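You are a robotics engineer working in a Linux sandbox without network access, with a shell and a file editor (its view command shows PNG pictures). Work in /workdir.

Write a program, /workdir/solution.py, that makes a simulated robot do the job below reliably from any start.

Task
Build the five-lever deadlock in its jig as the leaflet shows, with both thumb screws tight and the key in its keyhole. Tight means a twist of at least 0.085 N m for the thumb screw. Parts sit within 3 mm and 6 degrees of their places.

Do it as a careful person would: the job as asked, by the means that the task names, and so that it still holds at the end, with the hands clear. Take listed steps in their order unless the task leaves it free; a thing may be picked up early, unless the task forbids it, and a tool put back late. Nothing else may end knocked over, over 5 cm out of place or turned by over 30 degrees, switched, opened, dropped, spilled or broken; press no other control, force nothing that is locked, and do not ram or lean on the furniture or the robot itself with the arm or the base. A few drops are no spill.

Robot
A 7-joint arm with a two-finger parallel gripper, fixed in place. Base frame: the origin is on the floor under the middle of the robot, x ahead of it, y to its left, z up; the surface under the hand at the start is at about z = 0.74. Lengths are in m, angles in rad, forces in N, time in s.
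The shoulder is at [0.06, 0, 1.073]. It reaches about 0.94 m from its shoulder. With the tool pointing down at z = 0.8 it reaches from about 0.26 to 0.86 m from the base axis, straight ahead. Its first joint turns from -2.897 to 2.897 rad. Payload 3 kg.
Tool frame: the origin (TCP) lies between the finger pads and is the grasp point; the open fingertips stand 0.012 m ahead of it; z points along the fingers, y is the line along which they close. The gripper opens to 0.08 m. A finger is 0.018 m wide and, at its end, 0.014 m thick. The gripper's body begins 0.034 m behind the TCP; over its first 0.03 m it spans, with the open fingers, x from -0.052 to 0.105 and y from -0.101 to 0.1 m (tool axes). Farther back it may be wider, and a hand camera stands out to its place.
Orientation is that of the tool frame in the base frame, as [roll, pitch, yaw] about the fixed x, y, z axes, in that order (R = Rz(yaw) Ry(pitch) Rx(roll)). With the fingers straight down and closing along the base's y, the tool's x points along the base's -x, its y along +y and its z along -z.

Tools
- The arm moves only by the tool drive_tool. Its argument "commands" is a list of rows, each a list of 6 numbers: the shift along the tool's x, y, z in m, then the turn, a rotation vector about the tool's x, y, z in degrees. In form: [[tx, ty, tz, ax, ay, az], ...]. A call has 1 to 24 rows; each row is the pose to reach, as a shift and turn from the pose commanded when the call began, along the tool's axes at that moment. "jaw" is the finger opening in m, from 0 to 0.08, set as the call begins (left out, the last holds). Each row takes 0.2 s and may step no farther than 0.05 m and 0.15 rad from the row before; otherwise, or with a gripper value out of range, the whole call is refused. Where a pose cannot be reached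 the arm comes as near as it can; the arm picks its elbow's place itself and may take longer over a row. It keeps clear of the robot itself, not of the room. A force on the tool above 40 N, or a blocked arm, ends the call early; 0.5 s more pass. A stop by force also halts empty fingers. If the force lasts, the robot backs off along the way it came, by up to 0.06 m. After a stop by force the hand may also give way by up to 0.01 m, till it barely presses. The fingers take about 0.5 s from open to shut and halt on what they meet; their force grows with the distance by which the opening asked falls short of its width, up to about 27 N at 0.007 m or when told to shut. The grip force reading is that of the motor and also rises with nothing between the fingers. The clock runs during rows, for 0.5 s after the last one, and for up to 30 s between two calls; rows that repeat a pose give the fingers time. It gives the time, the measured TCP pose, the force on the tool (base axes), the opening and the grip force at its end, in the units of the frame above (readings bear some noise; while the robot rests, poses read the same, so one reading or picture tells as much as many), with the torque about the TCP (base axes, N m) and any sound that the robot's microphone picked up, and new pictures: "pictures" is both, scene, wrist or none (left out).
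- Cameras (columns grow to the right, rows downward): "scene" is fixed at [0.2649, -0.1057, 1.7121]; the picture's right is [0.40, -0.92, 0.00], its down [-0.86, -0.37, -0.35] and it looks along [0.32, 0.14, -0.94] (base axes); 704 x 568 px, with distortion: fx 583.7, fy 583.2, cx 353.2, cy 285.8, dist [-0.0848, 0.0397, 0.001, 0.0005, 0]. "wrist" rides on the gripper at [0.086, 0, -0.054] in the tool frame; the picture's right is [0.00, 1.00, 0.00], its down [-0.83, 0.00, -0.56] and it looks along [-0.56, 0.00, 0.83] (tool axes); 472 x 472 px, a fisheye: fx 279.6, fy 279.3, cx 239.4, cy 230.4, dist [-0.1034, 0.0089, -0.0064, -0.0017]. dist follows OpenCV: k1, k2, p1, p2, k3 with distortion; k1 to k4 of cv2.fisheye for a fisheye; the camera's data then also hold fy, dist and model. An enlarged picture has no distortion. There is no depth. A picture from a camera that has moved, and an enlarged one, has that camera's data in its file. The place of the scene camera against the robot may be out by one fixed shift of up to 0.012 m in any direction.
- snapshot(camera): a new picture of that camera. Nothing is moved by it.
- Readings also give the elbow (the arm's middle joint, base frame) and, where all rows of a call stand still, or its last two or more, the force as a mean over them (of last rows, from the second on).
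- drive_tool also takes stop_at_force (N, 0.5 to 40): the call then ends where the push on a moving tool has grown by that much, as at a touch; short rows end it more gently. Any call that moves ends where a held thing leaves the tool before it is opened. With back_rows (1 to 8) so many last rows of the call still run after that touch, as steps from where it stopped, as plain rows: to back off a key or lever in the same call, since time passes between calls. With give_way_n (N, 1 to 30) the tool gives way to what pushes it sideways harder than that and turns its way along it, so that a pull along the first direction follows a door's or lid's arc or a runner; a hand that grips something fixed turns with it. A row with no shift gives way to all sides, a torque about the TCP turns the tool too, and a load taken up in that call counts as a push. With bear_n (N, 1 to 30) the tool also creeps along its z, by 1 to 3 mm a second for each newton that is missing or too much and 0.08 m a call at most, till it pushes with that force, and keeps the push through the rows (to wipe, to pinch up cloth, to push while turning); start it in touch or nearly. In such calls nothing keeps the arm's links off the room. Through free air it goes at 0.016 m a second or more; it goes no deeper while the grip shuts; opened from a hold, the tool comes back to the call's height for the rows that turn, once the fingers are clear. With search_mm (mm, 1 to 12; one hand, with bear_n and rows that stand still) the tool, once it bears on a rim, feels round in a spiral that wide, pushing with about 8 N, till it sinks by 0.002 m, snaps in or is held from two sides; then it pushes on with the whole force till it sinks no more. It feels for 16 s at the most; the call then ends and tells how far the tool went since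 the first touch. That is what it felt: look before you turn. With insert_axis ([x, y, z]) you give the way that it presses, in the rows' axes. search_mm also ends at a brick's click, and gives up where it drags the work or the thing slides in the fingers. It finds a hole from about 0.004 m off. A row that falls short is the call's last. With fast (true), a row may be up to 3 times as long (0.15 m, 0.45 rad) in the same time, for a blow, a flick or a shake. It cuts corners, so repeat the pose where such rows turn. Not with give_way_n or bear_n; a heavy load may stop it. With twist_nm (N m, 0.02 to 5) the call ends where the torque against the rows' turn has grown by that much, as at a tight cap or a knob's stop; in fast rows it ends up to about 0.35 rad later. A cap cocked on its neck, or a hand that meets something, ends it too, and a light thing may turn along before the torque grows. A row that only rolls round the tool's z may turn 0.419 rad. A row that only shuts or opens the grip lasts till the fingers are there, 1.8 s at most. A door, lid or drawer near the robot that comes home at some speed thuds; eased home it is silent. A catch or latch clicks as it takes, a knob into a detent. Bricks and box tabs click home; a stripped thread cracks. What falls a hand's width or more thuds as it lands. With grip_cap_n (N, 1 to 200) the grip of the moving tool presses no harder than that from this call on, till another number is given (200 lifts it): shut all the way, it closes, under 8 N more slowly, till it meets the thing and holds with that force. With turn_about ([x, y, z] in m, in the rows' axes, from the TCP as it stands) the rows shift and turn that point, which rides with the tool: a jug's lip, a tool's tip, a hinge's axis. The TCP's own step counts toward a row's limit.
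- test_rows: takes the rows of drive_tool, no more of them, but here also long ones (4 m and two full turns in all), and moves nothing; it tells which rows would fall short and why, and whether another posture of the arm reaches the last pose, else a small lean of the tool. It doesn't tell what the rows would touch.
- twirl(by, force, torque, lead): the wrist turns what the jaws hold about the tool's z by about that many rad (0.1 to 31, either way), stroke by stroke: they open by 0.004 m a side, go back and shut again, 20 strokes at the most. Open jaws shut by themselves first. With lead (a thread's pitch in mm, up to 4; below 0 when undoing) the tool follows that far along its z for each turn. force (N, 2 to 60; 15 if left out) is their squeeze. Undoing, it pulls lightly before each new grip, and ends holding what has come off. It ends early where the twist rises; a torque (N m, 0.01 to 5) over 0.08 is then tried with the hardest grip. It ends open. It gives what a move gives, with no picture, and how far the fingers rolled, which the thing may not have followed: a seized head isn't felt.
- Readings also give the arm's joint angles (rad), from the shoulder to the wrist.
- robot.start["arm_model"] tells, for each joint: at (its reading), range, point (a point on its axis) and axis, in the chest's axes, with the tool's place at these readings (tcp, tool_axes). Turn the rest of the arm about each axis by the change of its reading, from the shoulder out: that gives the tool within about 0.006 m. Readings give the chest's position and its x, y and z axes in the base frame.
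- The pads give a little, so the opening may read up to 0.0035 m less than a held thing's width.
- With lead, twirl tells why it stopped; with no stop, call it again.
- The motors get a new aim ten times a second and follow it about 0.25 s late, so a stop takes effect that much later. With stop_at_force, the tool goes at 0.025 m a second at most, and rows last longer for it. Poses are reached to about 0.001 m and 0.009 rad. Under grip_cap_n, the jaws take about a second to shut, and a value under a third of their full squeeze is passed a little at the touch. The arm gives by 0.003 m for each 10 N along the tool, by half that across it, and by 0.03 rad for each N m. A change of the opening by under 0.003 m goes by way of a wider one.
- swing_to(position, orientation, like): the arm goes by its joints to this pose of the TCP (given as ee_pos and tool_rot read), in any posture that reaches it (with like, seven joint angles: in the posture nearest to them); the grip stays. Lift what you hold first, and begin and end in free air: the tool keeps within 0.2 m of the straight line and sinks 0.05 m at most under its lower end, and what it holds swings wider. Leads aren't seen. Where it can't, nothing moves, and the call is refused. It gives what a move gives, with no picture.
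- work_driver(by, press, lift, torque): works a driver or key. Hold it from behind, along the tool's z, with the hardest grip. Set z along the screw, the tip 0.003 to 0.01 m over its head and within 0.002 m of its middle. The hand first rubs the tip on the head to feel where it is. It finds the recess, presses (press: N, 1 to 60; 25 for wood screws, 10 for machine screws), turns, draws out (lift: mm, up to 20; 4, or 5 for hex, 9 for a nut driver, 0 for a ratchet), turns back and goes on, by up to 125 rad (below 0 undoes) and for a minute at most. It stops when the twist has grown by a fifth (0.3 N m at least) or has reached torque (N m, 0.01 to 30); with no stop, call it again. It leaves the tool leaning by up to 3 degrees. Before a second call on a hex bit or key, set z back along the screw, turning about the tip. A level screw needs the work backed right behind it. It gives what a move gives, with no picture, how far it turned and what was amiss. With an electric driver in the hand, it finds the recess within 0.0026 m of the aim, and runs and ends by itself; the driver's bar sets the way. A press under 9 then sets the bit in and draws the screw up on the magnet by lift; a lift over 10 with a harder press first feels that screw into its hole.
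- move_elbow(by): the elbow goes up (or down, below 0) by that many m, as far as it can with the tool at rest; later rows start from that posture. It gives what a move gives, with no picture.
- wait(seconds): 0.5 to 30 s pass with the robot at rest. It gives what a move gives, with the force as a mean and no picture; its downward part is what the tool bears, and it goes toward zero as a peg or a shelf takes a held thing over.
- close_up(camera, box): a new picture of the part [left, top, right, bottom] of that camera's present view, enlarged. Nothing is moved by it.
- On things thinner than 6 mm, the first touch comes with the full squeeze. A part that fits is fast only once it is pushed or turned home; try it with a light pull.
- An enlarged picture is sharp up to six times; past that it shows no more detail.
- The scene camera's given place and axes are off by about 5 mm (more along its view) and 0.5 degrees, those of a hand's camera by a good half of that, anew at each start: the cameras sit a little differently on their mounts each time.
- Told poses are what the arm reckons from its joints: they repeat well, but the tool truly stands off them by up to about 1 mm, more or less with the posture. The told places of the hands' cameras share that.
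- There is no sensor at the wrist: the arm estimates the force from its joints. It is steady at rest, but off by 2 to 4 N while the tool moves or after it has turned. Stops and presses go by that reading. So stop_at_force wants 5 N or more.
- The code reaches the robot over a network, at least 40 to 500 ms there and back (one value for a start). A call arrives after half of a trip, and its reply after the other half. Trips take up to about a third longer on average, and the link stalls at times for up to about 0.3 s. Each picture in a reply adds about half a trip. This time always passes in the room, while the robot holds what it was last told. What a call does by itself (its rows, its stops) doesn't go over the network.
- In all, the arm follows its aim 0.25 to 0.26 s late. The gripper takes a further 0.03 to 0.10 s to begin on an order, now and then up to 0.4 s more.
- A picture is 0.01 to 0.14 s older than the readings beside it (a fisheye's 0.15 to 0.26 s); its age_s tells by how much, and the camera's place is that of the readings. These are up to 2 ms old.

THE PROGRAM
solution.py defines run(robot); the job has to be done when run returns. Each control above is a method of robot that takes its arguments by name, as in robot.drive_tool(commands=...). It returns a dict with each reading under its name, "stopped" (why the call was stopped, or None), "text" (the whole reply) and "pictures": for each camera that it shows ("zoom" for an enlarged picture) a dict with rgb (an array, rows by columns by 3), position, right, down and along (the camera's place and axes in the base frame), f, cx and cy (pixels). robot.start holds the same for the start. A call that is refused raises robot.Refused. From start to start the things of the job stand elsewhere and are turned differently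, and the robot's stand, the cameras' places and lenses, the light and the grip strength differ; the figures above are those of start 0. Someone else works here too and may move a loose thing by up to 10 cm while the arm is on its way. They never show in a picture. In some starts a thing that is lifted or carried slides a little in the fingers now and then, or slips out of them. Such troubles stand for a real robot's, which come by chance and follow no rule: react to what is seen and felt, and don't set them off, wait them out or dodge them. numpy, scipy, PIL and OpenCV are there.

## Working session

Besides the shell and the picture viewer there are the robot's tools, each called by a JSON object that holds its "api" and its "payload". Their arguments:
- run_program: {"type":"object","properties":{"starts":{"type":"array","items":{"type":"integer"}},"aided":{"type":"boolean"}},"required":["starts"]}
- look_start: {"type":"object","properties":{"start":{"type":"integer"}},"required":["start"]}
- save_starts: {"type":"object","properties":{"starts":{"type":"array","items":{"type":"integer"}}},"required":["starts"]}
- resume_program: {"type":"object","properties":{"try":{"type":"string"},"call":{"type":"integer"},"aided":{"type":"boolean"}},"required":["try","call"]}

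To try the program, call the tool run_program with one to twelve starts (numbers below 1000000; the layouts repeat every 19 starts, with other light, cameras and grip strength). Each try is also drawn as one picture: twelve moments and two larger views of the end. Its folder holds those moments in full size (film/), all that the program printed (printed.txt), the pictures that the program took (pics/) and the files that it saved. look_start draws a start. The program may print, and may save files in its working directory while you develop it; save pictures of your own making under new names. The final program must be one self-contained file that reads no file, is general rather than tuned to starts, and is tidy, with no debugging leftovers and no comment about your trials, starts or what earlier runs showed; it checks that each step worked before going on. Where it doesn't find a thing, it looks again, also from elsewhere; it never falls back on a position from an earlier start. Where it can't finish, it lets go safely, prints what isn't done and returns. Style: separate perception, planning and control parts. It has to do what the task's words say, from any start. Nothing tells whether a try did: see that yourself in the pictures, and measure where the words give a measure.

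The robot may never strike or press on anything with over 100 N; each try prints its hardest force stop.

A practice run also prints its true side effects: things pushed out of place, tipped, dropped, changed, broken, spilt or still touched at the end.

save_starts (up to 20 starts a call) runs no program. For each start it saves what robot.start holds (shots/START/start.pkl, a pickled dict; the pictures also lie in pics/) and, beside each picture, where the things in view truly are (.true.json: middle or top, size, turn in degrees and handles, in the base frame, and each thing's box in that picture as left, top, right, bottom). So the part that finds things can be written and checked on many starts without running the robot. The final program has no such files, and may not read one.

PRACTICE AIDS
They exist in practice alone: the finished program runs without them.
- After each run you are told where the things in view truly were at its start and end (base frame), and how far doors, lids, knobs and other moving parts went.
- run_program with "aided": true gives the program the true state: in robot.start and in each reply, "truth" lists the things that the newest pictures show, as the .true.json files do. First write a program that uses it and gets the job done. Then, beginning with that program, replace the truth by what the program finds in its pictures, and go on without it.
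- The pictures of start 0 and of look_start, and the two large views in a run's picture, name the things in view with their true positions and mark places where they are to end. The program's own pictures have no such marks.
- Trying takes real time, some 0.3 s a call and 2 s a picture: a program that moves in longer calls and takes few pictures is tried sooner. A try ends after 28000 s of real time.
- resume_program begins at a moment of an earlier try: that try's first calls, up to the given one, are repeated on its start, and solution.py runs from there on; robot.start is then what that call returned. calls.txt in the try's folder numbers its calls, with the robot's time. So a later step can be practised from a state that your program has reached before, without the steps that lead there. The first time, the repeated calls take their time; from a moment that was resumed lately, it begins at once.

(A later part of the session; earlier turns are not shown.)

```bash
cd /workdir; cat src/c_see.py
```

```text
# =============================================================================
# Perception
# =============================================================================


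def ramp(value, zero, one):
    return np.clip((value - zero) / (one - zero), 0, 1)


def sample(image, pixels):
    """The image read between its pixels; pixels has two axes before the last."""
    pixels = pixels.astype("f4")
    return cv2.remap(image, pixels[..., 0], pixels[..., 1], cv2.INTER_LINEAR, borderMode=cv2.BORDER_REPLICATE)


def camera_pose(picture):
    axes = np.column_stack([picture["right"], picture["down"], picture["along"]])
    return frame(Rotation.from_matrix(axes).as_matrix(), 1000 * np.asarray(picture["position"]))


# Colours as multiples of the bench's: ranges of log(red / green), log(blue / green) and brightness.
COLOURS = {
    "bench": [((-0.04, 0.04), (-0.05, 0.05), (0.2, 9))],
    "wood": [((0.25, 0.45), (-0.36, -0.08), (0.2, 1.6))],
    "slate": [((-0.08, 0.045), (0.1, 0.27), (0.3, 1.4))],
    "brass": [((0.05, 0.7), (-9, -0.39), (0.15, 9)), ((0.05, 0.29), (-9, -0.04), (1.45, 9))],
    "steel": [((0.05, 0.18), (0.03, 0.19), (0.62, 9))],
    "paper": [((0.06, 0.2), (0.0, 0.19), (0.62, 9))],
    "chrome": [((0.04, 0.27), (-0.2, 0.14), (0.3, 9))],
    "white": [((0.06, 0.2), (0.0, 0.17), (0.95, 9))],
    "black": [((0.04, 0.22), (0.02, 0.25), (-1, 0.72)), ((-0.2, 0.22), (-0.12, 0.3), (-1, 0.24))],
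    "red": [((0.65, 9), (-0.25, 0.3), (0.3, 9))],
    "green": [((-9, -0.2), (-0.7, -0.1), (0.3, 9))],
    "blue": [((-9, -0.2), (0.3, 9), (0.3, 9))],
}


def likeness(material, colour):
    """How much a colour, given as a multiple of the bench's, looks like the material (0 to 1)."""
    red, green, blue = np.moveaxis(np.log(colour + 0.05), -1, 0)
    measures = (red - green, 0.03), (blue - green, 0.04), (colour.max(-1), 0.1)
    return np.max([np.min([ramp(np.minimum(value - low, high - value), -soft, soft)
                           for (value, soft), (low, high) in zip(measures, ranges)], axis=0)
                   for ranges in COLOURS[material]], axis=0)


def bench_colour(rgb):
    """The commonest green of a wide picture."""
    pixels = cv2.blur(np.asarray(rgb, "f4"), (5, 5))[::4, ::4].reshape(-1, 3) + 1
    tint = np.log(pixels[:, [0, 2]] / pixels[:, 1:2])
    green = tint.sum(1) <= min(-0.12, np.percentile(tint.sum(1), 50))
    if green.sum() < 50:
        return np.median(pixels, axis=0)
    counts, *bounds = np.histogram2d(*tint[green].T, 60, [(-0.7, 0.5)] * 2)
    peak = np.unravel_index(cv2.GaussianBlur(counts, (3, 3), 0).argmax(), counts.shape)
    mode = [bound[k] + 0.01 for bound, k in zip(bounds, peak)]
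    return np.median(pixels[np.abs(tint - mode).max(1) < 0.04], axis=0)


class View:
    """An undistorted picture, where its camera and the tool stood, and the parts of the hand that were in the way."""

    def __init__(self, picture, pose, bench_colour=1.0, tool=None, hand=()):
        self.rgb = cv2.GaussianBlur(np.asarray(picture["rgb"], "f4"), (0, 0), 0.8)
        self.focus, self.centre = picture["f"], np.array([picture["cx"], picture["cy"]]) - 0.5
        self.pose, self.bench_colour, self.tool, self.hand = pose, bench_colour, tool, hand

    @property
    def eye(self):
        return self.pose[:3, 3]

    @cached_property
    def colour(self):
        return (self.rgb / self.bench_colour).astype("f4")

    @cached_property
    def gradient(self):
        """Colour slopes along columns and rows, in multiples of what grain alone gives."""
        slopes = [cv2.Sobel(self.rgb, cv2.CV_32F, dx, 1 - dx, scale=1 / 8) for dx in (1, 0)]
        grain = np.percentile(np.linalg.norm(slopes[0][::3, ::3], axis=2), 35)
        floor = 0.25 + 1.6 * grain + 0.004 * self.rgb.mean(2, keepdims=True)
        return [(slope / floor).astype("f4") for slope in slopes]

    def project(self, points):
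        local = apply(inverse(self.pose), points)
        return local[..., :2] / np.maximum(local[..., 2:], 1) * self.focus + self.centre

    def scale(self, points):
        """Pixels per mm at these points."""
        return self.focus / np.maximum(dot(points - self.eye, self.pose[:3, 2]), 1)

    def border(self, pixels):
        """How far inside the picture these pixels are."""
        return np.minimum(pixels, np.array(self.rgb.shape[1::-1]) - 1 - pixels).min(-1)

    def without(self, things):
        """The picture's colours with the hand and these things painted over in the bench's colour."""
        colour = self.colour.copy()
        for thing in (*things, *self.hand):
            for prism in thing.shape.prisms:
                corners = np.clip(self.project(apply(thing.pose, prism.corners)), -2e4, 2e4)
                cv2.fillConvexPoly(colour, cv2.convexHull(corners.astype(np.int32)), (1, 1, 1))
        return colour

    def shows(self, points, others=()):
        """Which points are in the picture and hidden neither by the hand nor by the other things."""
        shown = self.border(self.project(points)) > 2
        for thing, margin in [*zip(self.hand, [1.0] * len(self.hand)), *zip(others, [0.0] * len(others))]:
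            if shown.any():
                ahead = points[shown] + (0 if margin else 3) * unit(self.eye - points[shown])
                shown[shown] = ~thing.hides(ahead, self.eye, margin)
        return shown

    def agreement(self, materials, pixels):
        """The likeness of each row of pixels to the material of that row."""
        colours = sample(self.colour, pixels)
        result = np.zeros(pixels.shape[:2])
        for material in set(materials):
            result[materials == material] = likeness(material, colours[materials == material])
        return result


class EdgeScan:
    """The picture edges found on short lines across the edges of a thing, up to reach mm to each side."""

    BINS = 81
    CAMERA_PLAY = 0.3

    def __init__(self, thing, views, others, reach, most):
        self.offsets = np.linspace(-reach, reach, self.BINS)
        self.views = views
        scans = [self._scan(thing, view, others, most) for view in views]
        self.sight = np.concatenate([np.full(len(scan[0]), k) for k, scan in enumerate(scans)])
        self.point, self.across, self.blur, self.nearest, self.weight = map(np.concatenate, zip(*scans))

    def __len__(self):
        return len(self.point)

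    def _scan(self, thing, view, others, most):
        edges = thing.shape.edges_seen_from(apply(inverse(thing.pose), view.eye), most)
        edges = edges[view.shows(apply(thing.pose, edges.lifted), others)].thinned(most)
        point = apply(thing.pose, edges.point)
        if not len(point):
            return point, point, np.zeros(0), np.zeros((0, self.BINS)), np.zeros((0, self.BINS))
        tangent, way = edges.tangent @ thing.pose[:3, :3].T, edges.way @ thing.pose[:3, :3].T
        across = unit(np.cross(tangent, point - view.eye))
        across *= np.where(dot(across, way) > 0, -1, 1)[:, None]
        line = view.project(point[:, None] + self.offsets[:, None] * across[:, None])
        along = unit(view.project(point + 0.05 * tangent) - view.project(point))[:, None]
        normal = along[..., ::-1] * (1, -1)
        normal *= np.sign(dot(normal, line[:, -1:] - line[:, :1]))[..., None]
        dx, dy = (sum(sample(slope, line + k * along) for k in (-1.5, 0, 1.5)) / 3 for slope in view.gradient)
        steep, askew = (np.linalg.norm(dx * d[..., :1] + dy * d[..., 1:], axis=2) for d in (normal, along))
        strength = np.maximum(steep - 1.5 * askew, 0) ** 2
        weight = 0.8 * strength / (1 + strength) + 0.2 * strength / (25 + strength)
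        weight *= 0.35 + 0.65 * view.agreement(edges.material, line - 2.2 * normal)
        return point, across, np.maximum(0.25, 0.9 / view.scale(point)), *self._nearest_peaks(steep, weight)

    def _nearest_peaks(self, steep, weight):
        before, after = np.roll(steep, 1, 1), np.roll(steep, -1, 1)
        peak = (steep > before) & (steep >= after) & (weight > 0.2)
        peak[:, [0, -1]] = False
        fraction = np.clip(0.5 * (before - after) / np.minimum(before - 2 * steep + after, -1e-6), -1, 1)
        place = self.offsets + fraction * (self.offsets[1] - self.offsets[0])
        bins = np.arange(self.BINS)
        left = np.maximum.accumulate(np.where(peak, bins, -1000), 1)
        right = np.minimum.accumulate(np.where(peak, bins, 1000)[:, ::-1], 1)[:, ::-1]
        chosen = np.clip(np.where(bins - left <= right - bins, left, right), 0, self.BINS - 1)
        return np.take_along_axis(place, chosen, 1), np.take_along_axis(weight * peak, chosen, 1)

    def slopes(self, anchor):
        """How far each sample moves across its edge for shifts and turns along the anchor's axes."""
        across = self.across @ anchor[:3, :3]
        return np.c_[across, np.cross(apply(inverse(anchor), self.point), across)]

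    def camera_slopes(self):
        """The same for shifts and turns of each view's camera."""
        return [-self.slopes(view.pose) * (self.sight == k)[:, None] for k, view in enumerate(self.views)]

    def misses(self, moves):
        """For samples moved that far: the way to the nearest picture edge, and that edge's weight."""
        bins = (moves - self.offsets[0]) / (self.offsets[1] - self.offsets[0]) + 0.5
        cells = np.clip(bins, 0, self.BINS - 1).astype(int) + self.BINS * np.arange(len(self))
        return self.nearest.ravel()[cells] - moves, self.weight.ravel()[cells]

    def support(self, moves):
        miss, weight = self.misses(moves)
        return weight * np.exp(-0.5 * (miss / np.maximum(self.blur, self.offsets[-1] / 10)) ** 2)

    def solve(self, slopes, state, starts, loose):
        """The change of the unknowns that fits best, and the share of the samples that bears it out.

        The unknowns are counted in standard deviations and now stand at state. The cameras of the
        first loose views may stand a little off their told places.
        """
        reach, unknowns = self.offsets[-1], len(state)
        slopes = np.hstack([slopes, *[self.CAMERA_PLAY * s[:, :2] for s in self.camera_slopes()[:loose]]])
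        state = np.r_[state, np.zeros(2 * loose)]
        spread = np.minimum(1, 0.3 * reach / np.maximum(np.sqrt((slopes ** 2).mean(0)), 1e-9))
        change = np.random.default_rng(0).normal(size=(starts, len(state))) * spread
        change[0] = 0
        for share in np.geomspace(0.3, 0.06, 7):
            moves = change @ slopes.T
            miss, weight = self.misses(moves)
            tolerance = np.maximum(self.blur, share * reach)
            weight = weight / (1 + (miss / tolerance) ** 2) ** 2 * 150 / (len(self) * tolerance ** 2)
            normal = (weight[:, None] * slopes.T) @ slopes + np.eye(len(state))
            change = np.linalg.solve(normal, ((weight * (miss + moves)) @ slopes - state)[..., None])[..., 0]
        support = self.support(change @ slopes.T).mean(1)
        best = np.argmax(support - 0.003 * ((state + change) ** 2).sum(1))
        return change[best, :unknowns], support[best]


def slack(shifts, turns):
    """Standard deviations of a pose, from three in mm and three in degrees."""
    return np.r_[shifts, np.radians(turns)]


def moved(pose, anchor, step):
    """The pose after a step along and about the anchor's axes."""
    return anchor @ nudged(np.eye(4), step) @ inverse(anchor) @ pose


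@dataclass(eq=False, frozen=True)
class Sighting(Thing):
    """A fitted pose, with the shares of the shape's edges and faces that the pictures bear out."""

    edges: float = 0.0
    faces: float = 0.0

    @property
    def quality(self):
        return self.edges * ramp(self.faces, 0.1, 0.7)

    def levelled(self):
        pose = shift(*self.middle) @ swing(self.pose[:3, 2], EZ) @ shift(*-self.middle) @ self.pose
        return Sighting(self.shape, pose, self.edges, self.faces)


def face_agreement(thing, views, others):
    """The share of the visible faces that has the right colour, for the material that does worst."""
    materials, values = [], []
    for view in views:
        skin = thing.shape.skin_seen_from(apply(inverse(thing.pose), view.eye), 150)
        skin = skin[view.shows(apply(thing.pose, skin.point), others)]
        if len(skin):
            materials += list(skin.material)
            values += list(view.agreement(skin.material, view.project(apply(thing.pose, skin.point))[:, None])[:, 0])
    materials, values = np.array(materials), np.array(values)
    return min((values[materials == m].mean() for m in set(materials) if np.mean(materials == m) > 0.1), default=0.0)


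def fit(shape, pose, views, others, deviation, reach, anchor=None):
    """The pose near the given one at which the shape's edges lie on those of the pictures."""
    anchor = shift(*apply(pose, shape.middle)) if anchor is None else anchor
    state, thing = np.zeros(6), Thing(shape, pose)
    loose = len(views) if np.ptp([view.eye for view in views], axis=0).max() > 1 else 0
    for length, starts in ((reach, 48), (max(reach / 2, 1.5), 16), (1.5, 4)):
        scan = EdgeScan(thing, views, others, length, 220)
        if len(scan) < 25:
            return Sighting(shape, pose)
        slopes = scan.slopes(anchor @ shift(*(state * deviation)[:3])) * deviation
        change, support = scan.solve(slopes, state, starts, loose)
        state += change
        thing = Thing(shape, moved(pose, anchor, state * deviation))
    return Sighting(shape, thing.pose, support, face_agreement(thing, views, others))


def best_of(sightings):
    return max(sightings, key=lambda sighting: sighting.quality, default=None)


def find_pads(views):
    """How far the open pads are seen to stand off the tool frame; None if they cannot be made out."""
    tool = views[0].tool
    found = best_of(fit(OPEN_PADS, tool @ shift(x, y), views, (), slack((4, 4, 4), (0.1, 0.1, 0.1)), 5, tool)
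                    for x, y in product((0, -6, 6), (0, -3, 3, -6, 6)))
    return (inverse(tool) @ found.pose)[:3, 3] if found.quality > 0.45 else None


def find_jig(view, rough):
    """The jig's pose, from one that may be out by some centimetres."""
    starts = [rough @ shift(x, y) for x, y in product((0, -11, 11, -22, 22), repeat=2)]
    return best_of(fit(JIG, start, [view], (), slack((6, 6, 2), (0.01, 0.01, 2)), 10) for start in starts).pose


def calibrate(jig_pose, views):
    """Fits the jig together with the correction that the hand camera's pose needs in all these views."""
    deviation = np.r_[slack((6, 6, 4), (0.1, 0.1, 2)), slack((2.5, 2.5, 5), (0.3, 0.3, 0.3))]
    state, jig, cameras = np.zeros(12), Thing(JIG, jig_pose), [view.pose for view in views]
    for reach, starts in ((9, 200), (6, 100), (3, 40), (1.5, 10), (1.5, 1)):
        scan = EdgeScan(jig, views, (), reach, 250)
        slopes = np.c_[scan.slopes(jig.pose), sum(scan.camera_slopes())] * deviation
        change, support = scan.solve(slopes, state, starts, 0)
        state += change
        jig = Thing(JIG, moved(jig_pose, jig_pose, (state * deviation)[:6]))
        correction = nudged(np.eye(4), (state * deviation)[6:])
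        for view, camera in zip(views, cameras):
            view.pose = camera @ correction
    return Sighting(JIG, jig.pose, support, face_agreement(jig, views, ())), correction


class Chart:
    """What some views show of a level rectangle, as if seen from straight above."""

    def __init__(self, views, plane, half_size, ignored=()):
        self.views, self.plane, self.half_size = views, plane, np.array(half_size, float)
        self.pictures = [view.without(ignored) for view in views]

    def colours(self, height, pitch):
        x, y = np.meshgrid(*[np.arange(-half, half, pitch) for half in self.half_size])
        points = apply(self.plane, np.stack([x, y, np.full_like(x, height)], -1))
        colours, best = np.ones(points.shape, "f4"), np.zeros(x.shape)
        for view, picture in zip(self.views, self.pictures):
            pixels = view.project(points)
            border = view.border(pixels)
            better = border > best
            colours[better], best[better] = sample(picture, pixels)[better], border[better]
        return colours

    def views_of(self, point, radius):
        """The view that shows this place best, and the next one if it shows enough of it."""
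        margins = {view: view.border(view.project(point)) / view.scale(point) for view in self.views}
        best, *others = sorted(margins, key=margins.get, reverse=True)
        return [best] + [view for view in others if margins[view] > 0.7 * radius][:2]

    def guesses(self, shape, attitude, yaws, count):
        """The poses in this attitude at which the shape's colours are met best."""
        pitch = np.clip(shape.radius / 24, 1.3, 6)
        skin = shape.skin_seen_from(1e4 * attitude[2, :3], 4000)
        points = apply(attitude, skin.point - shape.middle)
        lift = -apply(attitude, shape.corners - shape.middle)[:, 2].min()
        colours = self.colours(lift + points[:, 2].mean(), pitch)
        names, counts = np.unique(skin.material, return_counts=True)
        maps = {names[k]: likeness(names[k], colours).astype("f4")
                for k in np.argsort(-counts) if counts[k] > 0.1 * len(skin)}
        scores = np.array([self._match(maps, skin.material, apply(turn(EZ, yaw), points) / pitch) for yaw in yaws])
        poses = []
        while len(poses) < count and scores.max() > 0.2:
            k, row, column = np.unravel_index(scores.argmax(), scores.shape)
            place = np.array([column, row]) * pitch - self.half_size
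            poses.append(self.plane @ shift(*place, lift) @ turn(EZ, yaws[k]) @ attitude @ shift(*-shape.middle))
            scores[abs(wrap(yaws - yaws[k])) < 50, max(row - 9, 0):row + 10, max(column - 9, 0):column + 10] = 0
        return poses

    @staticmethod
    def _match(maps, materials, cells):
        """For each place: how well every material is met, while the main one ends at the outline."""
        half = int(np.abs(cells[:, :2]).max()) + 7
        columns, rows = np.round(cells[:, :2] + half).astype(int).T
        kernels = {name: np.zeros((2 * half + 1,) * 2, "f4") for name in maps}
        for name, kernel in kernels.items():
            np.add.at(kernel, (rows[materials == name], columns[materials == name]), 1 / np.sum(materials == name))
        gap = cv2.distanceTransform((sum(kernels.values()) == 0).astype(np.uint8), cv2.DIST_L2, 3)
        ring = (gap > 2.5) & (gap < 5.5)
        kernels[next(iter(maps))] -= 0.7 * ring / ring.sum()
        return np.min([cv2.filter2D(maps[name], -1, kernels[name], borderType=cv2.BORDER_CONSTANT)
                       for name in maps], axis=0)


def find_station(view):
    """The pose of the work station, by the jig between its two trays; None if it is not in the picture."""
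    chart = Chart([view], shift(300, 0, BENCH_HEIGHT), (800, 1100))
    guesses = chart.guesses(STATION, np.eye(4), np.arange(0, 360, 5), 2)
    found = best_of(fit(STATION, pose, [view], (), slack((12, 12, 0.1), (0.01, 0.01, 3)), 25) for pose in guesses)
    return found.pose if found and found.quality > 0.25 else None


def find_leaflet(views, station):
    """The leaflet stands somewhere behind the jig; it is found by the lower margin of its sheet."""
    chart = Chart(views, station @ shift(0, 230, BENCH_TOP), (480, 130))
    margin = Shape(block(-210, 210, 0, 20, 0, 1, "paper"), block(-210, 210, -15, 0, 0, 1, "bench"), spacing=2)
    guesses = chart.guesses(margin, np.eye(4), np.arange(-20, 21, 2), 2)
    found = max((fit(LEAFLET, pose, views, (), slack((15, 6, 0.1), (0.01, 0.01, 2)), 20) for pose in guesses),
                key=lambda sighting: sighting.edges, default=None)
    return found if found and found.edges > 0.3 else None


def along_ray(shape, pose, views, others):
    """The pose, slid along the first view's line of sight to where the other views agree with it best."""
    ray = unit(views[0].eye - apply(pose, shape.middle))
    slides = np.arange(-36, 37, 6)
    scores = np.array([face_agreement(Thing(shape, shift(*slide * ray) @ pose), views[1:], others) for slide in slides])
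    best = np.flatnonzero(scores >= scores.max() - 0.05)
    return shift(*slides[best[len(best) // 2]] * ray) @ pose


def above_ground(thing, others, view):
    """Falls from 1 to 0 as the thing lies deeper in the furniture than the view's uncertainty can explain."""
    depth = -min(other.clearance(thing, 0) for other in others if other.shape in (BENCH, JIG, TRAYS))
    doubt = (np.linalg.norm(view.eye - thing.middle) / 175) ** 2
    return ramp(depth, 5.5 * doubt, 2 * doubt)


def overlap(a, b):
    """Whether the first thing's middle lies within the second."""
    middle = apply(inverse(b.pose), a.middle)
    return np.linalg.norm(a.middle - b.middle) < 12 or near_box(middle[None], b.shape.corners, -3)[0]


def search(part, chart, others, hints=(), tumbled=False):
    """The most credible sighting, from the hinted poses and those that the chart suggests."""
    shape, loose = part.shape, slack((5, 5, 8), (7, 7, 8))
    rivals = [other for other in others if any({shape, other.shape} <= group for group in LOOKALIKES)]

    def views_of(pose):
        return chart.views_of(apply(pose, shape.middle), shape.radius)

    @lru_cache(maxsize=None)
    def claim(rival):
        return fit(rival.shape, rival.pose, views_of(rival.pose), (), loose, 7).quality

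    @lru_cache(maxsize=None)
    def credit(sighting):
        if sighting.quality < 0.1 or any(overlap(sighting, r) and claim(r) > sighting.quality for r in rivals):
            return 0
        borne = any(other.clearance(sighting, 5) < 5 for other in others)
        return sighting.quality * (above_ground(sighting, others, views_of(sighting.pose)[0]) if borne else 0.3)

    def variants(pose):
        for axis, degrees in product((EX, EY, EZ), (22, -22, 45, -45, 90, -90, 180)):
            start = pose @ shift(*shape.middle) @ turn(axis, degrees) @ shift(*-shape.middle)
            yield fit(shape, start, views_of(pose), others, loose, 7)

    found = [fit(shape, pose, views_of(pose), others, loose, 7) for pose in hints]
    for attitude in part.attitudes + (part.tumbles if tumbled else []):
        yaws = np.arange(0, 360, 360 if part.round and abs(attitude[2, 2]) > 0.99 else 12)
        for pose in chart.guesses(shape, attitude, yaws, 3):
            views = views_of(pose)
            sighting = fit(shape, pose, views[:1], others if len(views) == 1 else (), loose, 7)
            if len(views) == 1:
                found.append(sighting)
            elif sighting.quality > 0.25:
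                found.append(fit(shape, along_ray(shape, sighting.pose, views, ()), views, others, loose, 7))
    best, last = max([Sighting(shape, np.eye(4)), *found], key=credit), 0.15
    while (hints or tumbled) and last + 0.03 < credit(best) < 0.55:
        best, last = max([best, *variants(best.pose)], key=credit), credit(best)
    return best


def find_in_hand(held, view, others):
    """The held thing as the view shows it, in the tool frame.

    It can only slide and turn in the plane of the pads. One view tells little of a move along
    its line of sight, so that is believed only if the edges have also moved across the line.
    """
    pose, pads = view.tool @ held.pose, view.tool @ shift(z=FINGERTIP - 2)
    sight = pads @ swing(EZ, apply(inverse(pads), view.eye) * (-1, 0, -1))
    snug = slack((2, 0.7, 1.5), (0.7, 4, 0.7))
    points = held.shape.edges_seen_from(apply(inverse(pose), view.eye), 100).point

    def credit(sighting):
        across, _, along = abs(apply(inverse(sight) @ (sighting.pose - pose), points)).mean(0)
        return sighting.edges - 0.08 * max(along - 2 * across, 0) - 0.005 * across

    found = [fit(held.shape, pose, [view], others, slack((0.7, 0.7, 0.05), (0.5, 1.2, 0.7)), 2, sight),
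             fit(held.shape, pose, [view], others, snug, 4, pads)]
    if max(map(credit, found)) < 0.5:
        starts = [pads @ shift(x) @ turn(EY, pitch) @ inverse(pads) @ pose
                  for x, pitch in product((0, -6, 6), (0, -10, 10, -24, 24))]
        found += [fit(held.shape, start, [view], others, 2 * snug, 6, pads) for start in starts]
    best = max(found, key=credit)
    return Sighting(held.shape, inverse(view.tool) @ best.pose, best.edges, best.faces)
```

```bash
cd /workdir; cat dev/hooks.py; echo ------; cat dev/core.py; echo -----; cat dev/t.py; echo -----; cat dev/drop.py; echo ----; cat dev/reg.py; cat nt.sh n1.sh lastdrop.sh; cat ed.py
```

```text
# ---- dev hooks
import pickle, traceback, time, resource
np.set_printoptions(precision=1, suppress=True, linewidth=200)
_N = [0]; _LOG = []
def overlay(v,things,k=1.0,txt='',others=(),gam=.75):
    im=cv2.resize((255*(np.clip(v.rgb[...,::-1],0,255)/255.)**gam).astype('u1'),None,fx=k,fy=k,interpolation=cv2.INTER_CUBIC if k>1 else cv2.INTER_AREA)
    for t in things:
        e=t.shape.edges_seen_from(apply(inverse(t.pose),v.eye),300)
        if not len(e): continue
        ok=v.shows(apply(t.pose,e.lifted),others)
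        for p,o in zip(v.project(apply(t.pose,e.point)),ok):
            if abs(p).max()<5e3: cv2.circle(im,tuple(np.round(((p+.5)*k-.5)*16).astype(int).tolist()),11,(0,255,0) if o else (0,0,255),-1,cv2.LINE_AA,4)
    cv2.putText(im,txt,(3,18),0,.7,(0,255,255),2);return im
def NOTE(txt, found=None, views=(), job=None, ref=None, axes=None):
    _N[0] += 1; job = job or _JOB[0]; arm = job.arm
    J = job.world.station if job.world.station is not None else np.eye(4)
    s = f"{_N[0]} c{len(_LOG)} {txt}"
    def rel(a, b, ax):
        d = step_between(a, b); return f"{d[:3] @ ax[:3,:3]}{np.degrees(d[3:]) @ ax[:3,:3]}"
    if found is not None:
        L = inverse(J) @ found.pose
        s += f" e{found.edges:.2f} f{found.faces:.2f} " + (f"{L[:3,3]} y{heading(L[:3,0]):.1f} t{found.tilt:.1f}" if ref is None else "d" + rel(ref, found.pose, axes))
    elif ref is not None:
        s += f" err{rel(ref, arm.pose, J)} F{arm.force @ J[:3,:3]} gap {arm.gap:.1f}"
    open('notes.txt', 'a').write(' '.join(s.split()).replace('[ ','[').replace(' ]',']') + '\n')
    for k, v in enumerate(views):
        cv2.imwrite(f'n{_N[0]:03d}_{k}.jpg', overlay(v, [found] if found is not None else [], 1, f"{_N[0]} {txt}"))
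def _keep(e):
    _LOG.append(0)
    with open('log.pk2', 'ab') as f: pickle.dump(e, f)
class _Rec:
    def __init__(s, r): s._r = r; s.start = r.start; s.Refused = r.Refused; s.t = 0
    def __getattr__(s, n):
        f = getattr(s._r, n)
        def g(**kw):
            try: r = f(**kw)
            except s.Refused as e:
                _keep((n, kw, str(e))); NOTE(f'REFUSED {n} {e}'); raise
            _keep((n, kw, r)); s.t = r.get('time', s.t)
            if r.get('stopped') and 'asked for' not in r['stopped']: NOTE(f"STOPPED {n} {r['stopped'][:140 if n=='twirl' else 70]} F{r.get('contact_force')}")
            for k in r:
                if 'sound' in k or 'hear' in k: NOTE(f"SOUND {k} {r[k]}")
            return r
        return g
_JOB = [None]; _init = Job.__init__
def _i(self, robot): _JOB[0] = self; _init(self, robot)
Job.__init__ = _i
_run = run
def run(robot):
    r = _Rec(robot); t = time.process_time(); pickle.dump(robot.start, open('log.pk2', 'wb'))
    try: _run(r)
    except Exception: print(traceback.format_exc()[-500:])
    print(f'sim {r.t:.0f} s, cpu {time.process_time()-t:.0f} s, {len(_LOG)} calls, {resource.getrusage(0).ru_maxrss//1024} MB')
_plan = Job.plan
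def _p(self, part, *a):
    w = self.world
    pickle.dump((w.station, w.leaflet.pose, {p.name: s.pose for p, s in w.sightings.items()}, [p.name for p in w.built], part.name, {k: v for k, v in self.arm.robot.start.items() if k != 'pictures'}), open(f'w{_N[0]:03d}.pkl', 'wb'))
    r = _plan(self, part, *a); tr = r[-1] if isinstance(r, tuple) else r
    NOTE(f"PLAN {describe(tr, w)}")
    return r
def describe(tr, w):
    if isinstance(tr, Push): return f"push {tr.part.name} {apply(inverse(w.station),tr.path[0][:3,3]).round()} to {apply(inverse(w.station),tr.path[-1][:3,3]).round()} t{angle(tr.path[0][:3,2],-EZ):.0f} y{tool_yaw(tr.path[0])-w.facing:.0f}"
    return f"{tr.part.name} to {apply(inverse(w.station),tr.goal[:3,3]).round()} p{tr.part.pinches.index(tr.pinch)} cost{tr.cost:.0f} o{tr.opening-tr.pinch.width:.0f} f{tr.fall:.1f} t{angle((tr.source@tr.grip)[:3,2],-EZ):.0f}/{angle((tr.goal@tr.grip)[:3,2],-EZ):.0f} y{tool_yaw(tr.source@tr.grip)-w.facing:.0f}/{tool_yaw(tr.goal@tr.grip)-w.facing:.0f} {[b.name for b in tr.blockers] or ''}"
Job.plan = _p

_mount = Job.mount
def _m(self, part):
    w, c, a = self.world, self.cameras, self.arm
    lens = {k: {**v, 'rgb': v['rgb'].shape} for k, v in c.lenses.items()}
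    pickle.dump(dict(J=w.station, L=w.leaflet.pose, S={p.name: s.pose for p, s in w.sightings.items()}, B=[p.name for p in w.built], cam=(c.mount, None, c.bench_colour), lens=lens, arm=(None, a.aim), start={k: v for k, v in a.robot.start.items() if k not in ('pictures', 'truth')}), open(f's{LEAFLET_ORDER.index(part):02d}_{len(_LOG)}.pkl', 'wb'))
    return _mount(self, part)
Job.mount = _m
------
import os;os.environ['OMP_NUM_THREADS']=os.environ['OPENBLAS_NUM_THREADS']='1'
import glob,pickle,sys,time
for _f in sorted(glob.glob('/workdir/src/*.py')): exec(compile(open(_f).read(),_f,'exec'))
sys.path.insert(0,'/workdir')
from mont import mont
np.set_printoptions(precision=2,suppress=True,linewidth=200)
def overlay(v,things,k=1.0,txt='',others=(),gam=.75):
    im=cv2.resize((255*(np.clip(v.rgb[...,::-1],0,255)/255.)**gam).astype('u1'),None,fx=k,fy=k,interpolation=cv2.INTER_CUBIC if k>1 else cv2.INTER_AREA)
    for t in things:
        e=t.shape.edges_seen_from(apply(inverse(t.pose),v.eye),500)
        if not len(e): continue
        ok=v.shows(apply(t.pose,e.lifted),others)
        for p,o in zip(v.project(apply(t.pose,e.point)),ok):
            if abs(p).max()<5e3: cv2.circle(im,tuple(np.round(((p+.5)*k-.5)*16).astype(int).tolist()),11,(0,255,0) if o else (0,0,255),-1,cv2.LINE_AA,4)
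    cv2.putText(im,txt,(3,14),0,.5,(0,255,255),1);return im
def load(i): return pickle.load(open(f'/workdir/data/{i}.pkl','rb'))
def mm(T): T=T.copy();T[:3,3]*=1e3;return T
def show(T): return f"{T[:3,3].round(1)} yaw {heading(T[:3,0]):.1f} tilt {angle(T[:3,2],EZ):.1f}"
SH={'lock case':CASE,'bolt keep':KEEP,'dead bolt':BOLT,'cover plate':COVER,'thumb screw':SCREW,'spacer plate':SPACER,'lever key':KEY,**{c+' lever':s for c,s in LEVERS.items()}}
def views_of(i,D=None):
    D=D or load(i);J,dX=pickle.load(open('/workdir/dev/cal.pkl','rb'))[i];out={};bc=bench_colour(D['log'][2]['pic']['rgb'])
    for e in D['log']:
        if e['cam']=='wrist':
            T=camera_pose(e['pic'])@inverse(mm(D['X']))
            out.setdefault(e['name'],[]).append(View(e['pic'],camera_pose(e['pic'])@dX,bc,T,hand=[Thing(fingers(round(e['gap']*1e3)),T),Thing(PALM,T)]))
    return D,J,out
def undist(p):
    K=np.array([[p['f'],0,p['cx']],[0,p['fy'],p['cy']],[0,0,1]]);K2=K.copy();K2[1,1]=p['f'];q=dict(p);q['rgb']=cv2.undistort(p['rgb'],K,np.array(p['dist']),None,K2);return q
from types import SimpleNamespace as NS
exec((lambda s:s[s.index('def describe'):s.index('Job.plan = _p')])(open('/workdir/dev/hooks.py').read()))
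PN={p.name:p for p in LEAFLET_ORDER}
def wload(pat):
    J,L,S,B,n,st=pickle.load(open(sorted(glob.glob('/workdir/runs/'+pat))[-1],'rb'))
    w=World(Arm(NS(start=st)).kinematics);w.station=J;w.leaflet=Thing(LEAFLET,L);w.sightings={PN[k]:Sighting(PN[k].shape,p) for k,p in S.items()};w.built=[PN[k] for k in B]
    return w,PN[n]
def rlog(pat):
    f=glob.glob('/workdir/runs/'+pat+'/log.pk?')[0];h=open(f,'rb');a=pickle.load(h);L=[]
    if f.endswith('l'): return a
    with suppress(EOFError,pickle.UnpicklingError):
        while 1: L.append(pickle.load(h))
    return a,L
def why(w,part,goals=None,final=True,n=8):
    P=TransferPlanner(w,part,w.sightings[part].pose);names=['neigh/own','leaf','bench','jig','trays','leaf2']+[p.name for p in w.sightings if p is not part]
    f=lambda r:'IK' if r[0]==-np.inf else {names[k]:round(float(r[k]),1) for k in np.flatnonzero(r<1.5)}
    for t in sorted(P._candidates(goals or [w.seat(part)],final),key=lambda t:t.cost)[:n]:
        o,r=P._pick_room(t.source@t.grip,t.pinch.width);ok=P._assess(t,part.fall if final else 12,final);t.fall=(part.fall if final else 12) if t.fall is None else t.fall
        print('  ',ok,describe(t,w),f(r),f(w.room(raised(t.goal@t.grip,t.fall),t.release_gap,P.things)))
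def sload(pat):
    S=pickle.load(open(sorted(glob.glob('/workdir/runs/'+pat))[-1],'rb'));w=World(Arm(NS(start=S['start'])).kinematics);w.station=S['J']
    w.leaflet=Thing(LEAFLET,S['L']);w.sightings={PN[k]:Sighting(PN[k].shape,p) for k,p in S['S'].items()};w.built=[PN[k] for k in S['B']]
    return w,S
@lru_cache(2)
def _rl(run): return rlog(run)[1],sload(run+'/s00*.pkl')[1],{int(l.split()[0]):int(l.split()[1][1:]) for l in open(glob.glob('/workdir/runs/'+run+'/notes.txt')[0])}
def nviews(run,note,count=1):
    "the last views taken before that note"
    L,S,N=_rl(run);out=[];gap=80
    for n,kw,r in L[:N[note]]:
        if isinstance(r,str): continue
        gap=r.get('finger_gap',gap/1e3)*1e3
        if 'ee_pos' in r: T=frame(Rotation.from_euler('xyz',r['tool_rot']).as_matrix(),1000*np.array(r['ee_pos']))
        if n=='close_up' and kw['camera']=='wrist': out.append((r['pictures']['zoom'],gap,T))
    V=[]
    for p,g,T in out[-count:]:
        V.append(View(p,T@S['cam'][0],S['cam'][2],T,(Thing(fingers(round(g)),T),Thing(PALM,T))))
    return V
-----
from core import *
for pat in ['034_start78/w125*','034_start78/w153*']:
    w,p=wload(pat);seen=w.sightings[p];spot=parking_spot(w,p,seen.middle)
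    P0=p.pinches;p.pinches=P0[-1:]
    why(w,p,bench_poses(seen,spot,78),False,10);p.pinches=P0
for pat in ['034_start78/w119*','034_start78/w125*','034_start78/w153*','034_start78/w098*','034_start78/w131*','034_start82/w079*']:
    w,p=wload(pat);t=time.time();tr=ParkingPlanner(w,p,w.sightings[p].pose).best(True)
    print(pat,tr and (describe(tr,w),round(Thing(p.shape,tr.goal).tilt),w.kinematics.solve(raised(tr.goal@tr.grip,tr.fall))),round(time.time()-t))
-----

_RNG = []
_travel = Scout.travel
def _t(self, tool, gap=None, load=None, without=()):
    if not _RNG: _RNG.append(np.random.default_rng(int(self.arm.robot.start['pictures']['scene']['rgb'][::9, ::9].sum())))
    rng = _RNG[0]; _RNG.append(without[0] if load else None)
    if load and _RNG.count(without[0]) == 1 and rng.random() < _P:
        c = plan_route(self.world, self.arm.aim, tool, self.arm.gap, load, without)
        P = [p for a, b in zip((self.arm.aim, *c), c) for p in line(a, b, 25, 7.5)]
        k = rng.integers(2, len(P) + 1); self.arm.drive(P[:k], rest=0); NOTE("FORCED DROP")
        with suppress(Mishap): self.arm.drive((P + [P[-1]])[k:k + 1], gap=self.arm.gap + 7)
        self.arm.set_gap(0); self.arm.set_gap(0)
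        raise Mishap("dropped")
    _travel(self, tool, gap, load, without)
Scout.travel = _t; _P = 0.45; Job.TRIES = 12
_plan3 = Job.plan; _NG = [0]
def _p3(self, part):
    try: r = _plan3(self, part); _NG[0] = 0; return r
    except Mishap:
        _NG[0] += 1
        if _NG[0] >= 2: raise Trouble("no grip")
        raise
Job.plan = _p3
----
from core import *
def cases(run):
    L=rlog(run)[1]; T=lambda t:Thing(eval(t[0]),t[1])
    def V(v):
        k,pose,bc,tool,gap=v; return View(L[k][2]['pictures']['zoom'],pose,bc,tool,(Thing(fingers(gap),tool),Thing(PALM,tool)))
    for c in pickle.load(open(f'/workdir/runs/{run}/cases.pkl','rb')):
        if c[0]=='hand': yield 'hand',c[1][0],c[2][0],(lambda c=c:(T(c[1]),V(c[2]),[T(t) for t in c[3]])),c[4]
        else: yield ('inspect' if c[4] else 'search'),c[1],c[2][0][-1][0],(lambda c=c:(PN[c[1]],Chart([V(v) for v in c[2][0]],c[2][1],c[2][2],[T(t) for t in c[2][3]]),[T(t) for t in c[3]],c[4],c[5])),c[6]
def hand(run):
    out=[]
    for kind,name,k,args,old in cases(run):
        if kind!='hand': continue
        a=args(); r=find_in_hand(*a); P=np.array([0,0,10.])
        d=lambda p:np.r_[apply(p@inverse(a[0].pose),P)[[0,2]]-[0,10],np.degrees(step_between(a[0].pose,p)[4])]
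        if np.abs(d(r.pose)-d(old[0]))[:2].max()>.8 or abs(d(r.pose)[2]-d(old[0])[2])>1.5 or np.abs(d(r.pose)[:2]).max()>1.2: out.append(f"{run[9:]} {k} {name[:12]} {d(old[0]).round(1)}{old[1]:.2f} {d(r.pose).round(1)}{r.edges:.2f}")
    return out
def srch(run):
    out=[]
    for kind,name,k,args,old in cases(run):
        if kind=='hand' or (len(sys.argv)>2 and sys.argv[2] not in name+kind): continue
        a=args(); r=search(*a); o=Thing(r.shape,old[0]); J=inverse(a[2][0].pose)
        if np.linalg.norm(o.middle-r.middle)>(2 if kind=='inspect' else 10) or abs(o.tilt-r.tilt)>(5 if kind=='inspect' else 40) or above_ground(r,a[2],a[1].views[0])<.8: out.append(f"{run[9:]} {k} {kind} {name[:13]} {apply(J,o.middle).round()}t{o.tilt:.0f} {old[1]:.2f} {apply(J,r.middle).round()}t{r.tilt:.0f} {r.edges:.2f} p{above_ground(r,a[2],a[1].views[0]):.1f}")
    return out
if __name__=='__main__':
    from multiprocessing import Pool
    for o in Pool(2).imap(eval(sys.argv[1]),[f.split('/')[-2] for f in sorted(glob.glob('/workdir/runs/*/cases.pkl'))]):
        for l in o: print(' '.join(l.split()).replace('[ ','[').replace('. ',' '))
#!/bin/bash
# compact notes of the latest run(s)
cd /workdir/runs; n=${1:-$(ls | tail -1 | cut -c1-3)}
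for d in $n*; do echo "== $d"; grep -Ev "${2:-survey|hover}" $d/notes.txt | sed -E 's/ c[0-9]+ / /; s/-0\. /0 /g; s/-0\.\]/0]/g; s/\. / /g; s/\.\]/]/g; s/([ [-])0\./\1./g; s/ (lever|plate)//' | cut -c1-330; done
#!/bin/bash
# ./n1.sh RUN from-regex count [exclude]
cd /workdir/runs; grep -m1 -A${3:-30} -E "$2" $1/notes.txt | grep -Ev "${4:-^zzz}" | sed -E 's/-0\. /0 /g; s/-0\.\]/0]/g; s/\. / /g; s/\.\]/]/g; s/([ [-])0\./\1./g; s/ (lever|plate|thumb|dead)//; s/drive_tool stopped in//; s/; the commanded pose is( now the measured one)?//' | cut -c1-150
#!/bin/bash
# ./lastdrop.sh RUN count [exclude]: notes from the last forced drop on
n=$(grep FORCED /workdir/runs/$1/notes.txt | tail -1 | cut -d' ' -f1); echo "== $1"; /workdir/n1.sh $1 "^$n " $2 "${3:-^zzz}" | cut -c1-120
def sub(p,*pairs):
    p='/workdir/src/'+p+'.py' if '/' not in p else p
    s=open(p).read()
    for a,b in zip(pairs[::2],pairs[1::2]):
        assert s.count(a)==1,(s.count(a),a)
        s=s.replace(a,b)
    open(p,'w').write(s)
def between(p,a,b,new):
    """replace from the start of a up to (not including) b"""
    p='/workdir/src/'+p+'.py';s=open(p).read();assert s.count(a)==1,(s.count(a),a)
    i=s.index(a);j=s.index(b,i+1) if b else len(s)
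    open(p,'w').write(s[:i]+new+s[j:])
```

```bash
cd /workdir/dev; ls ../runs/*/cases.pkl | wc -l; time timeout 560 python reg.py hand 2>&1 | tail -50
```

```text
15
51 498 SCREW [1 -0.7 0.5]0.88 [0 -0 0.7]0.83
51 672 KEY [1 -0.5 -0.7]0.67 [0.1 0.1 -0.2]0.66
52 54 BOLT [-3.5 0.5 -3.2]0.61 [-3.5 0.5 -3.2]0.61
52 103 BOLT [-12.2 -1.1 28.2]0.75 [-12.2 -1.1 28.2]0.75
52 132 BOLT [4 1.5 3 ]0.60 [4 1.5 3 ]0.60
52 165 BOLT [3.8 4.6 5.1]0.63 [3.8 4.6 5.1]0.63
52 191 BOLT [-3.8 0.2 -3.7]0.55 [-3.8 0.2 -3.7]0.55
52 194 BOLT [-4.2 2.5 -5.7]0.65 [-4.2 2.5 -5.7]0.65
52 221 BOLT [-2.9 0.5 -3 ]0.58 [-2.9 0.5 -3 ]0.58
52 252 BOLT [-1.8 0.6 -2 ]0.59 [-1.8 0.6 -2 ]0.59
52 278 BOLT [-3.3 0.2 -3.1]0.62 [-3.3 0.2 -3.1]0.62
53 189 BOLT [1.9 -1 0.5]0.70 [0.5 0.7 -0.4]0.67
53 690 KEY [1.4 0.5 -4.7]0.65 [-0.2 -0.2 -0.7]0.66
53 702 KEY [1.3 0 -2.8]0.70 [-0 -0 0.]0.70
53 777 KEY [-0 0.2 -3.1]0.63 [-0 -0 0.4]0.68
54 212 BOLT [0.9 -2.4 3.9]0.53 [0.9 -2.4 3.9]0.53
54 246 BOLT [1.3 -1.2 0.3]0.66 [-0.1 -0.1 -0 ]0.62
54 278 BOLT [1.5 -1.8 0.9]0.64 [0.1 0.1 -0.1]0.61
54 315 BOLT [1.2 -1.6 0.7]0.65 [-0.2 -0.3 0.3]0.60
54 347 BOLT [0.1 -2.5 -2 ]0.60 [0.1 -2.5 -2 ]0.60
54 382 BOLT [0.4 -1.4 -0.1]0.64 [0.4 -1.4 -0.1]0.64
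54 880 SCREW [-3.5 4.5 14.3]0.80 [-0.1 -0.2 -0.9]0.67
54 883 SCREW [-0.4 0.4 -2.4]0.92 [0.1 0.1 -0.5]0.94
55 454 LEVERS["blac [1.2 -0.1 -0.1]0.77 [1.2 -0.1 -0.1]0.77
55 736 SCREW [-1.1 0.5 -2.5]0.69 [-0.1 -0.1 -0.8]0.68
55 738 SCREW [1.1 -0.6 1.8]0.75 [0.1 0.1 0.5]0.72
55 845 KEY [0.8 -1.4 0.3]0.65 [0 0 -0.3]0.64
56 90 BOLT [3.5 0.3 2.9]0.58 [3.5 0.3 3 ]0.60
56 93 BOLT [3.8 1.3 4 ]0.59 [2.8 2.1 4.1]0.53
56 119 BOLT [3.2 1 3.6]0.59 [3.2 0.9 3.5]0.60
56 122 BOLT [3.4 1.8 3.6]0.61 [3.4 1.8 3.6]0.61
56 148 BOLT [4.3 -0.2 2.5]0.61 [4.4 -0.1 2.5]0.61
56 176 BOLT [2 -0.1 2 ]0.56 [0.9 1.2 0.8]0.62
56 179 BOLT [2.5 0 3.9]0.52 [2.5 0 3.9]0.52
56 182 BOLT [2.2 0.1 3.7]0.57 [2.2 0.1 3.7]0.57
56 212 BOLT [2.3 -0.4 2.3]0.60 [2.3 -0.4 2.3]0.60
56 215 BOLT [2.2 0.2 4 ]0.56 [2.2 0.2 4 ]0.56
56 218 BOLT [2.5 0.3 4.2]0.57 [2.5 0.3 4.2]0.57
56 244 BOLT [2 0.2 1.5]0.59 [2 0.2 1.5]0.59
56 247 BOLT [2.5 0 3.7]0.56 [2.5 0 3.7]0.56
56 250 BOLT [2.2 0.2 3.6]0.52 [2.2 0.2 3.6]0.52
56 253 BOLT [1.7 0.2 3.9]0.53 [1.7 0.2 3.9]0.53
56 282 BOLT [4.2 0.4 2.1]0.55 [4.1 0.4 2.1]0.58
76 124 SCREW [0.6 -1.3 0.5]0.85 [0.6 -1.3 0.5]0.85
76 888 SCREW [-4.3 0.5 -16.9]0.48 [-3.6 0.2 -16.2]0.47
76 922 SCREW [0.3 -1.2 0.3]0.58 [0.3 -1.2 0.3]0.58
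76 956 SCREW [-2.4 3.1 11.6]0.82 [-0.2 -0.3 -0.9]0.64
81 143 KEEP [1.1 -2.6 -16.6]0.47 [1.1 -2.6 -16.6]0.47
81 215 KEEP [-10.5 1.7 29.1]0.51 [-10.5 1.7 29.1]0.51
81 218 KEEP [2.5 3.8 2.4]0.52 [2.5 3.8 2.4]0.52
real	0m25.477s
user	0m47.112s
sys	0m1.935s
```

```bash
cd /workdir/dev; time timeout 570 python reg.py srch inspect 2>&1 | tail -50
```

```text
45 410 inspect green lever [8 13 7.]t5 0.25 [-19 -585 -749.]t0 0.00 p1.0
48 375 inspect blue lever [-6 12 20.]t9 0.05 [-9 -53 15.]t25 0.69 p1.0
48 383 inspect blue lever [-6 -42 2.]t87 0.40 [-5 -52 11.]t21 0.42 p1.0
48 399 inspect blue lever [-4 -43 7.]t99 0.37 [-6 -53 13.]t14 0.70 p1.0
48 415 inspect blue lever [-2 -44 4.]t81 0.40 [-5 -51 11.]t50 0.29 p1.0
53 395 inspect spacer plate [15 50 -10.]t70 0.49 [49 -641 -750.]t0 0.00 p1.0
53 400 inspect spacer plate [25 54 -7.]t49 0.27 [49 -641 -750.]t0 0.00 p1.0
54 189 inspect dead bolt [-66 -87 7.]t17 0.20 [-69 -85 -0.]t90 0.58 p1.0
54 254 inspect dead bolt [-88 -81 13.]t41 0.23 [-92 -79 6.]t128 0.26 p1.0
54 776 inspect thumb screw 2 [-100 -27 -4.]t1 0.76 [-100 -27 7.]t180 0.75 p1.0
55 120 inspect bolt keep [-15 124 3.]t6 0.18 [33 -706 -740.]t0 0.00 p1.0
76 79 inspect lock case [-11 -2 20.]t14 0.19 [-0 -1 13.]t0 0.57 p1.0
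76 428 inspect black lever [27 -15 17.]t46 0.20 [25 -16 17.]t53 0.44 p1.0
76 608 inspect spacer plate [12 46 12.]t10 0.23 [82 -585 -750.]t0 0.00 p1.0
76 616 inspect spacer plate [16 40 8.]t52 0.34 [16 40 8.]t52 0.34 p0.8
76 984 inspect thumb screw 2 [55 2 20.]t95 0.22 [55 1 26.]t98 0.56 p1.0
80 855 inspect key [-2 -17 33.]t4 0.41 [-3 -17 37.]t5 0.75 p1.0
80 875 inspect key [-11 -13 34.]t3 0.26 [-9 -13 34.]t48 0.43 p1.0
81 102 inspect bolt keep [30 1 -2.]t9 0.11 [30 1 -2.]t9 0.11 p0.4
81 110 inspect bolt keep [105 -25 8.]t22 0.18 [105 -25 7.]t41 0.71 p1.0
81 126 inspect bolt keep [-39 0 11.]t180 0.50 [-36 4 26.]t101 0.31 p1.0
81 183 inspect bolt keep [-25 -118 -0.]t89 0.30 [-25 -120 1.]t180 0.45 p1.0
81 238 inspect bolt keep [-1 -98 -4.]t4 0.42 [-1 -98 -4.]t4 0.42 p0.2
81 246 inspect bolt keep [97 -25 11.]t148 0.17 [97 -25 11.]t148 0.17 p0.6
81 278 inspect bolt keep [-22 -121 1.]t180 0.40 [-22 -121 1.]t0 0.45 p1.0
real	3m6.777s
user	6m1.828s
sys	0m1.381s
```

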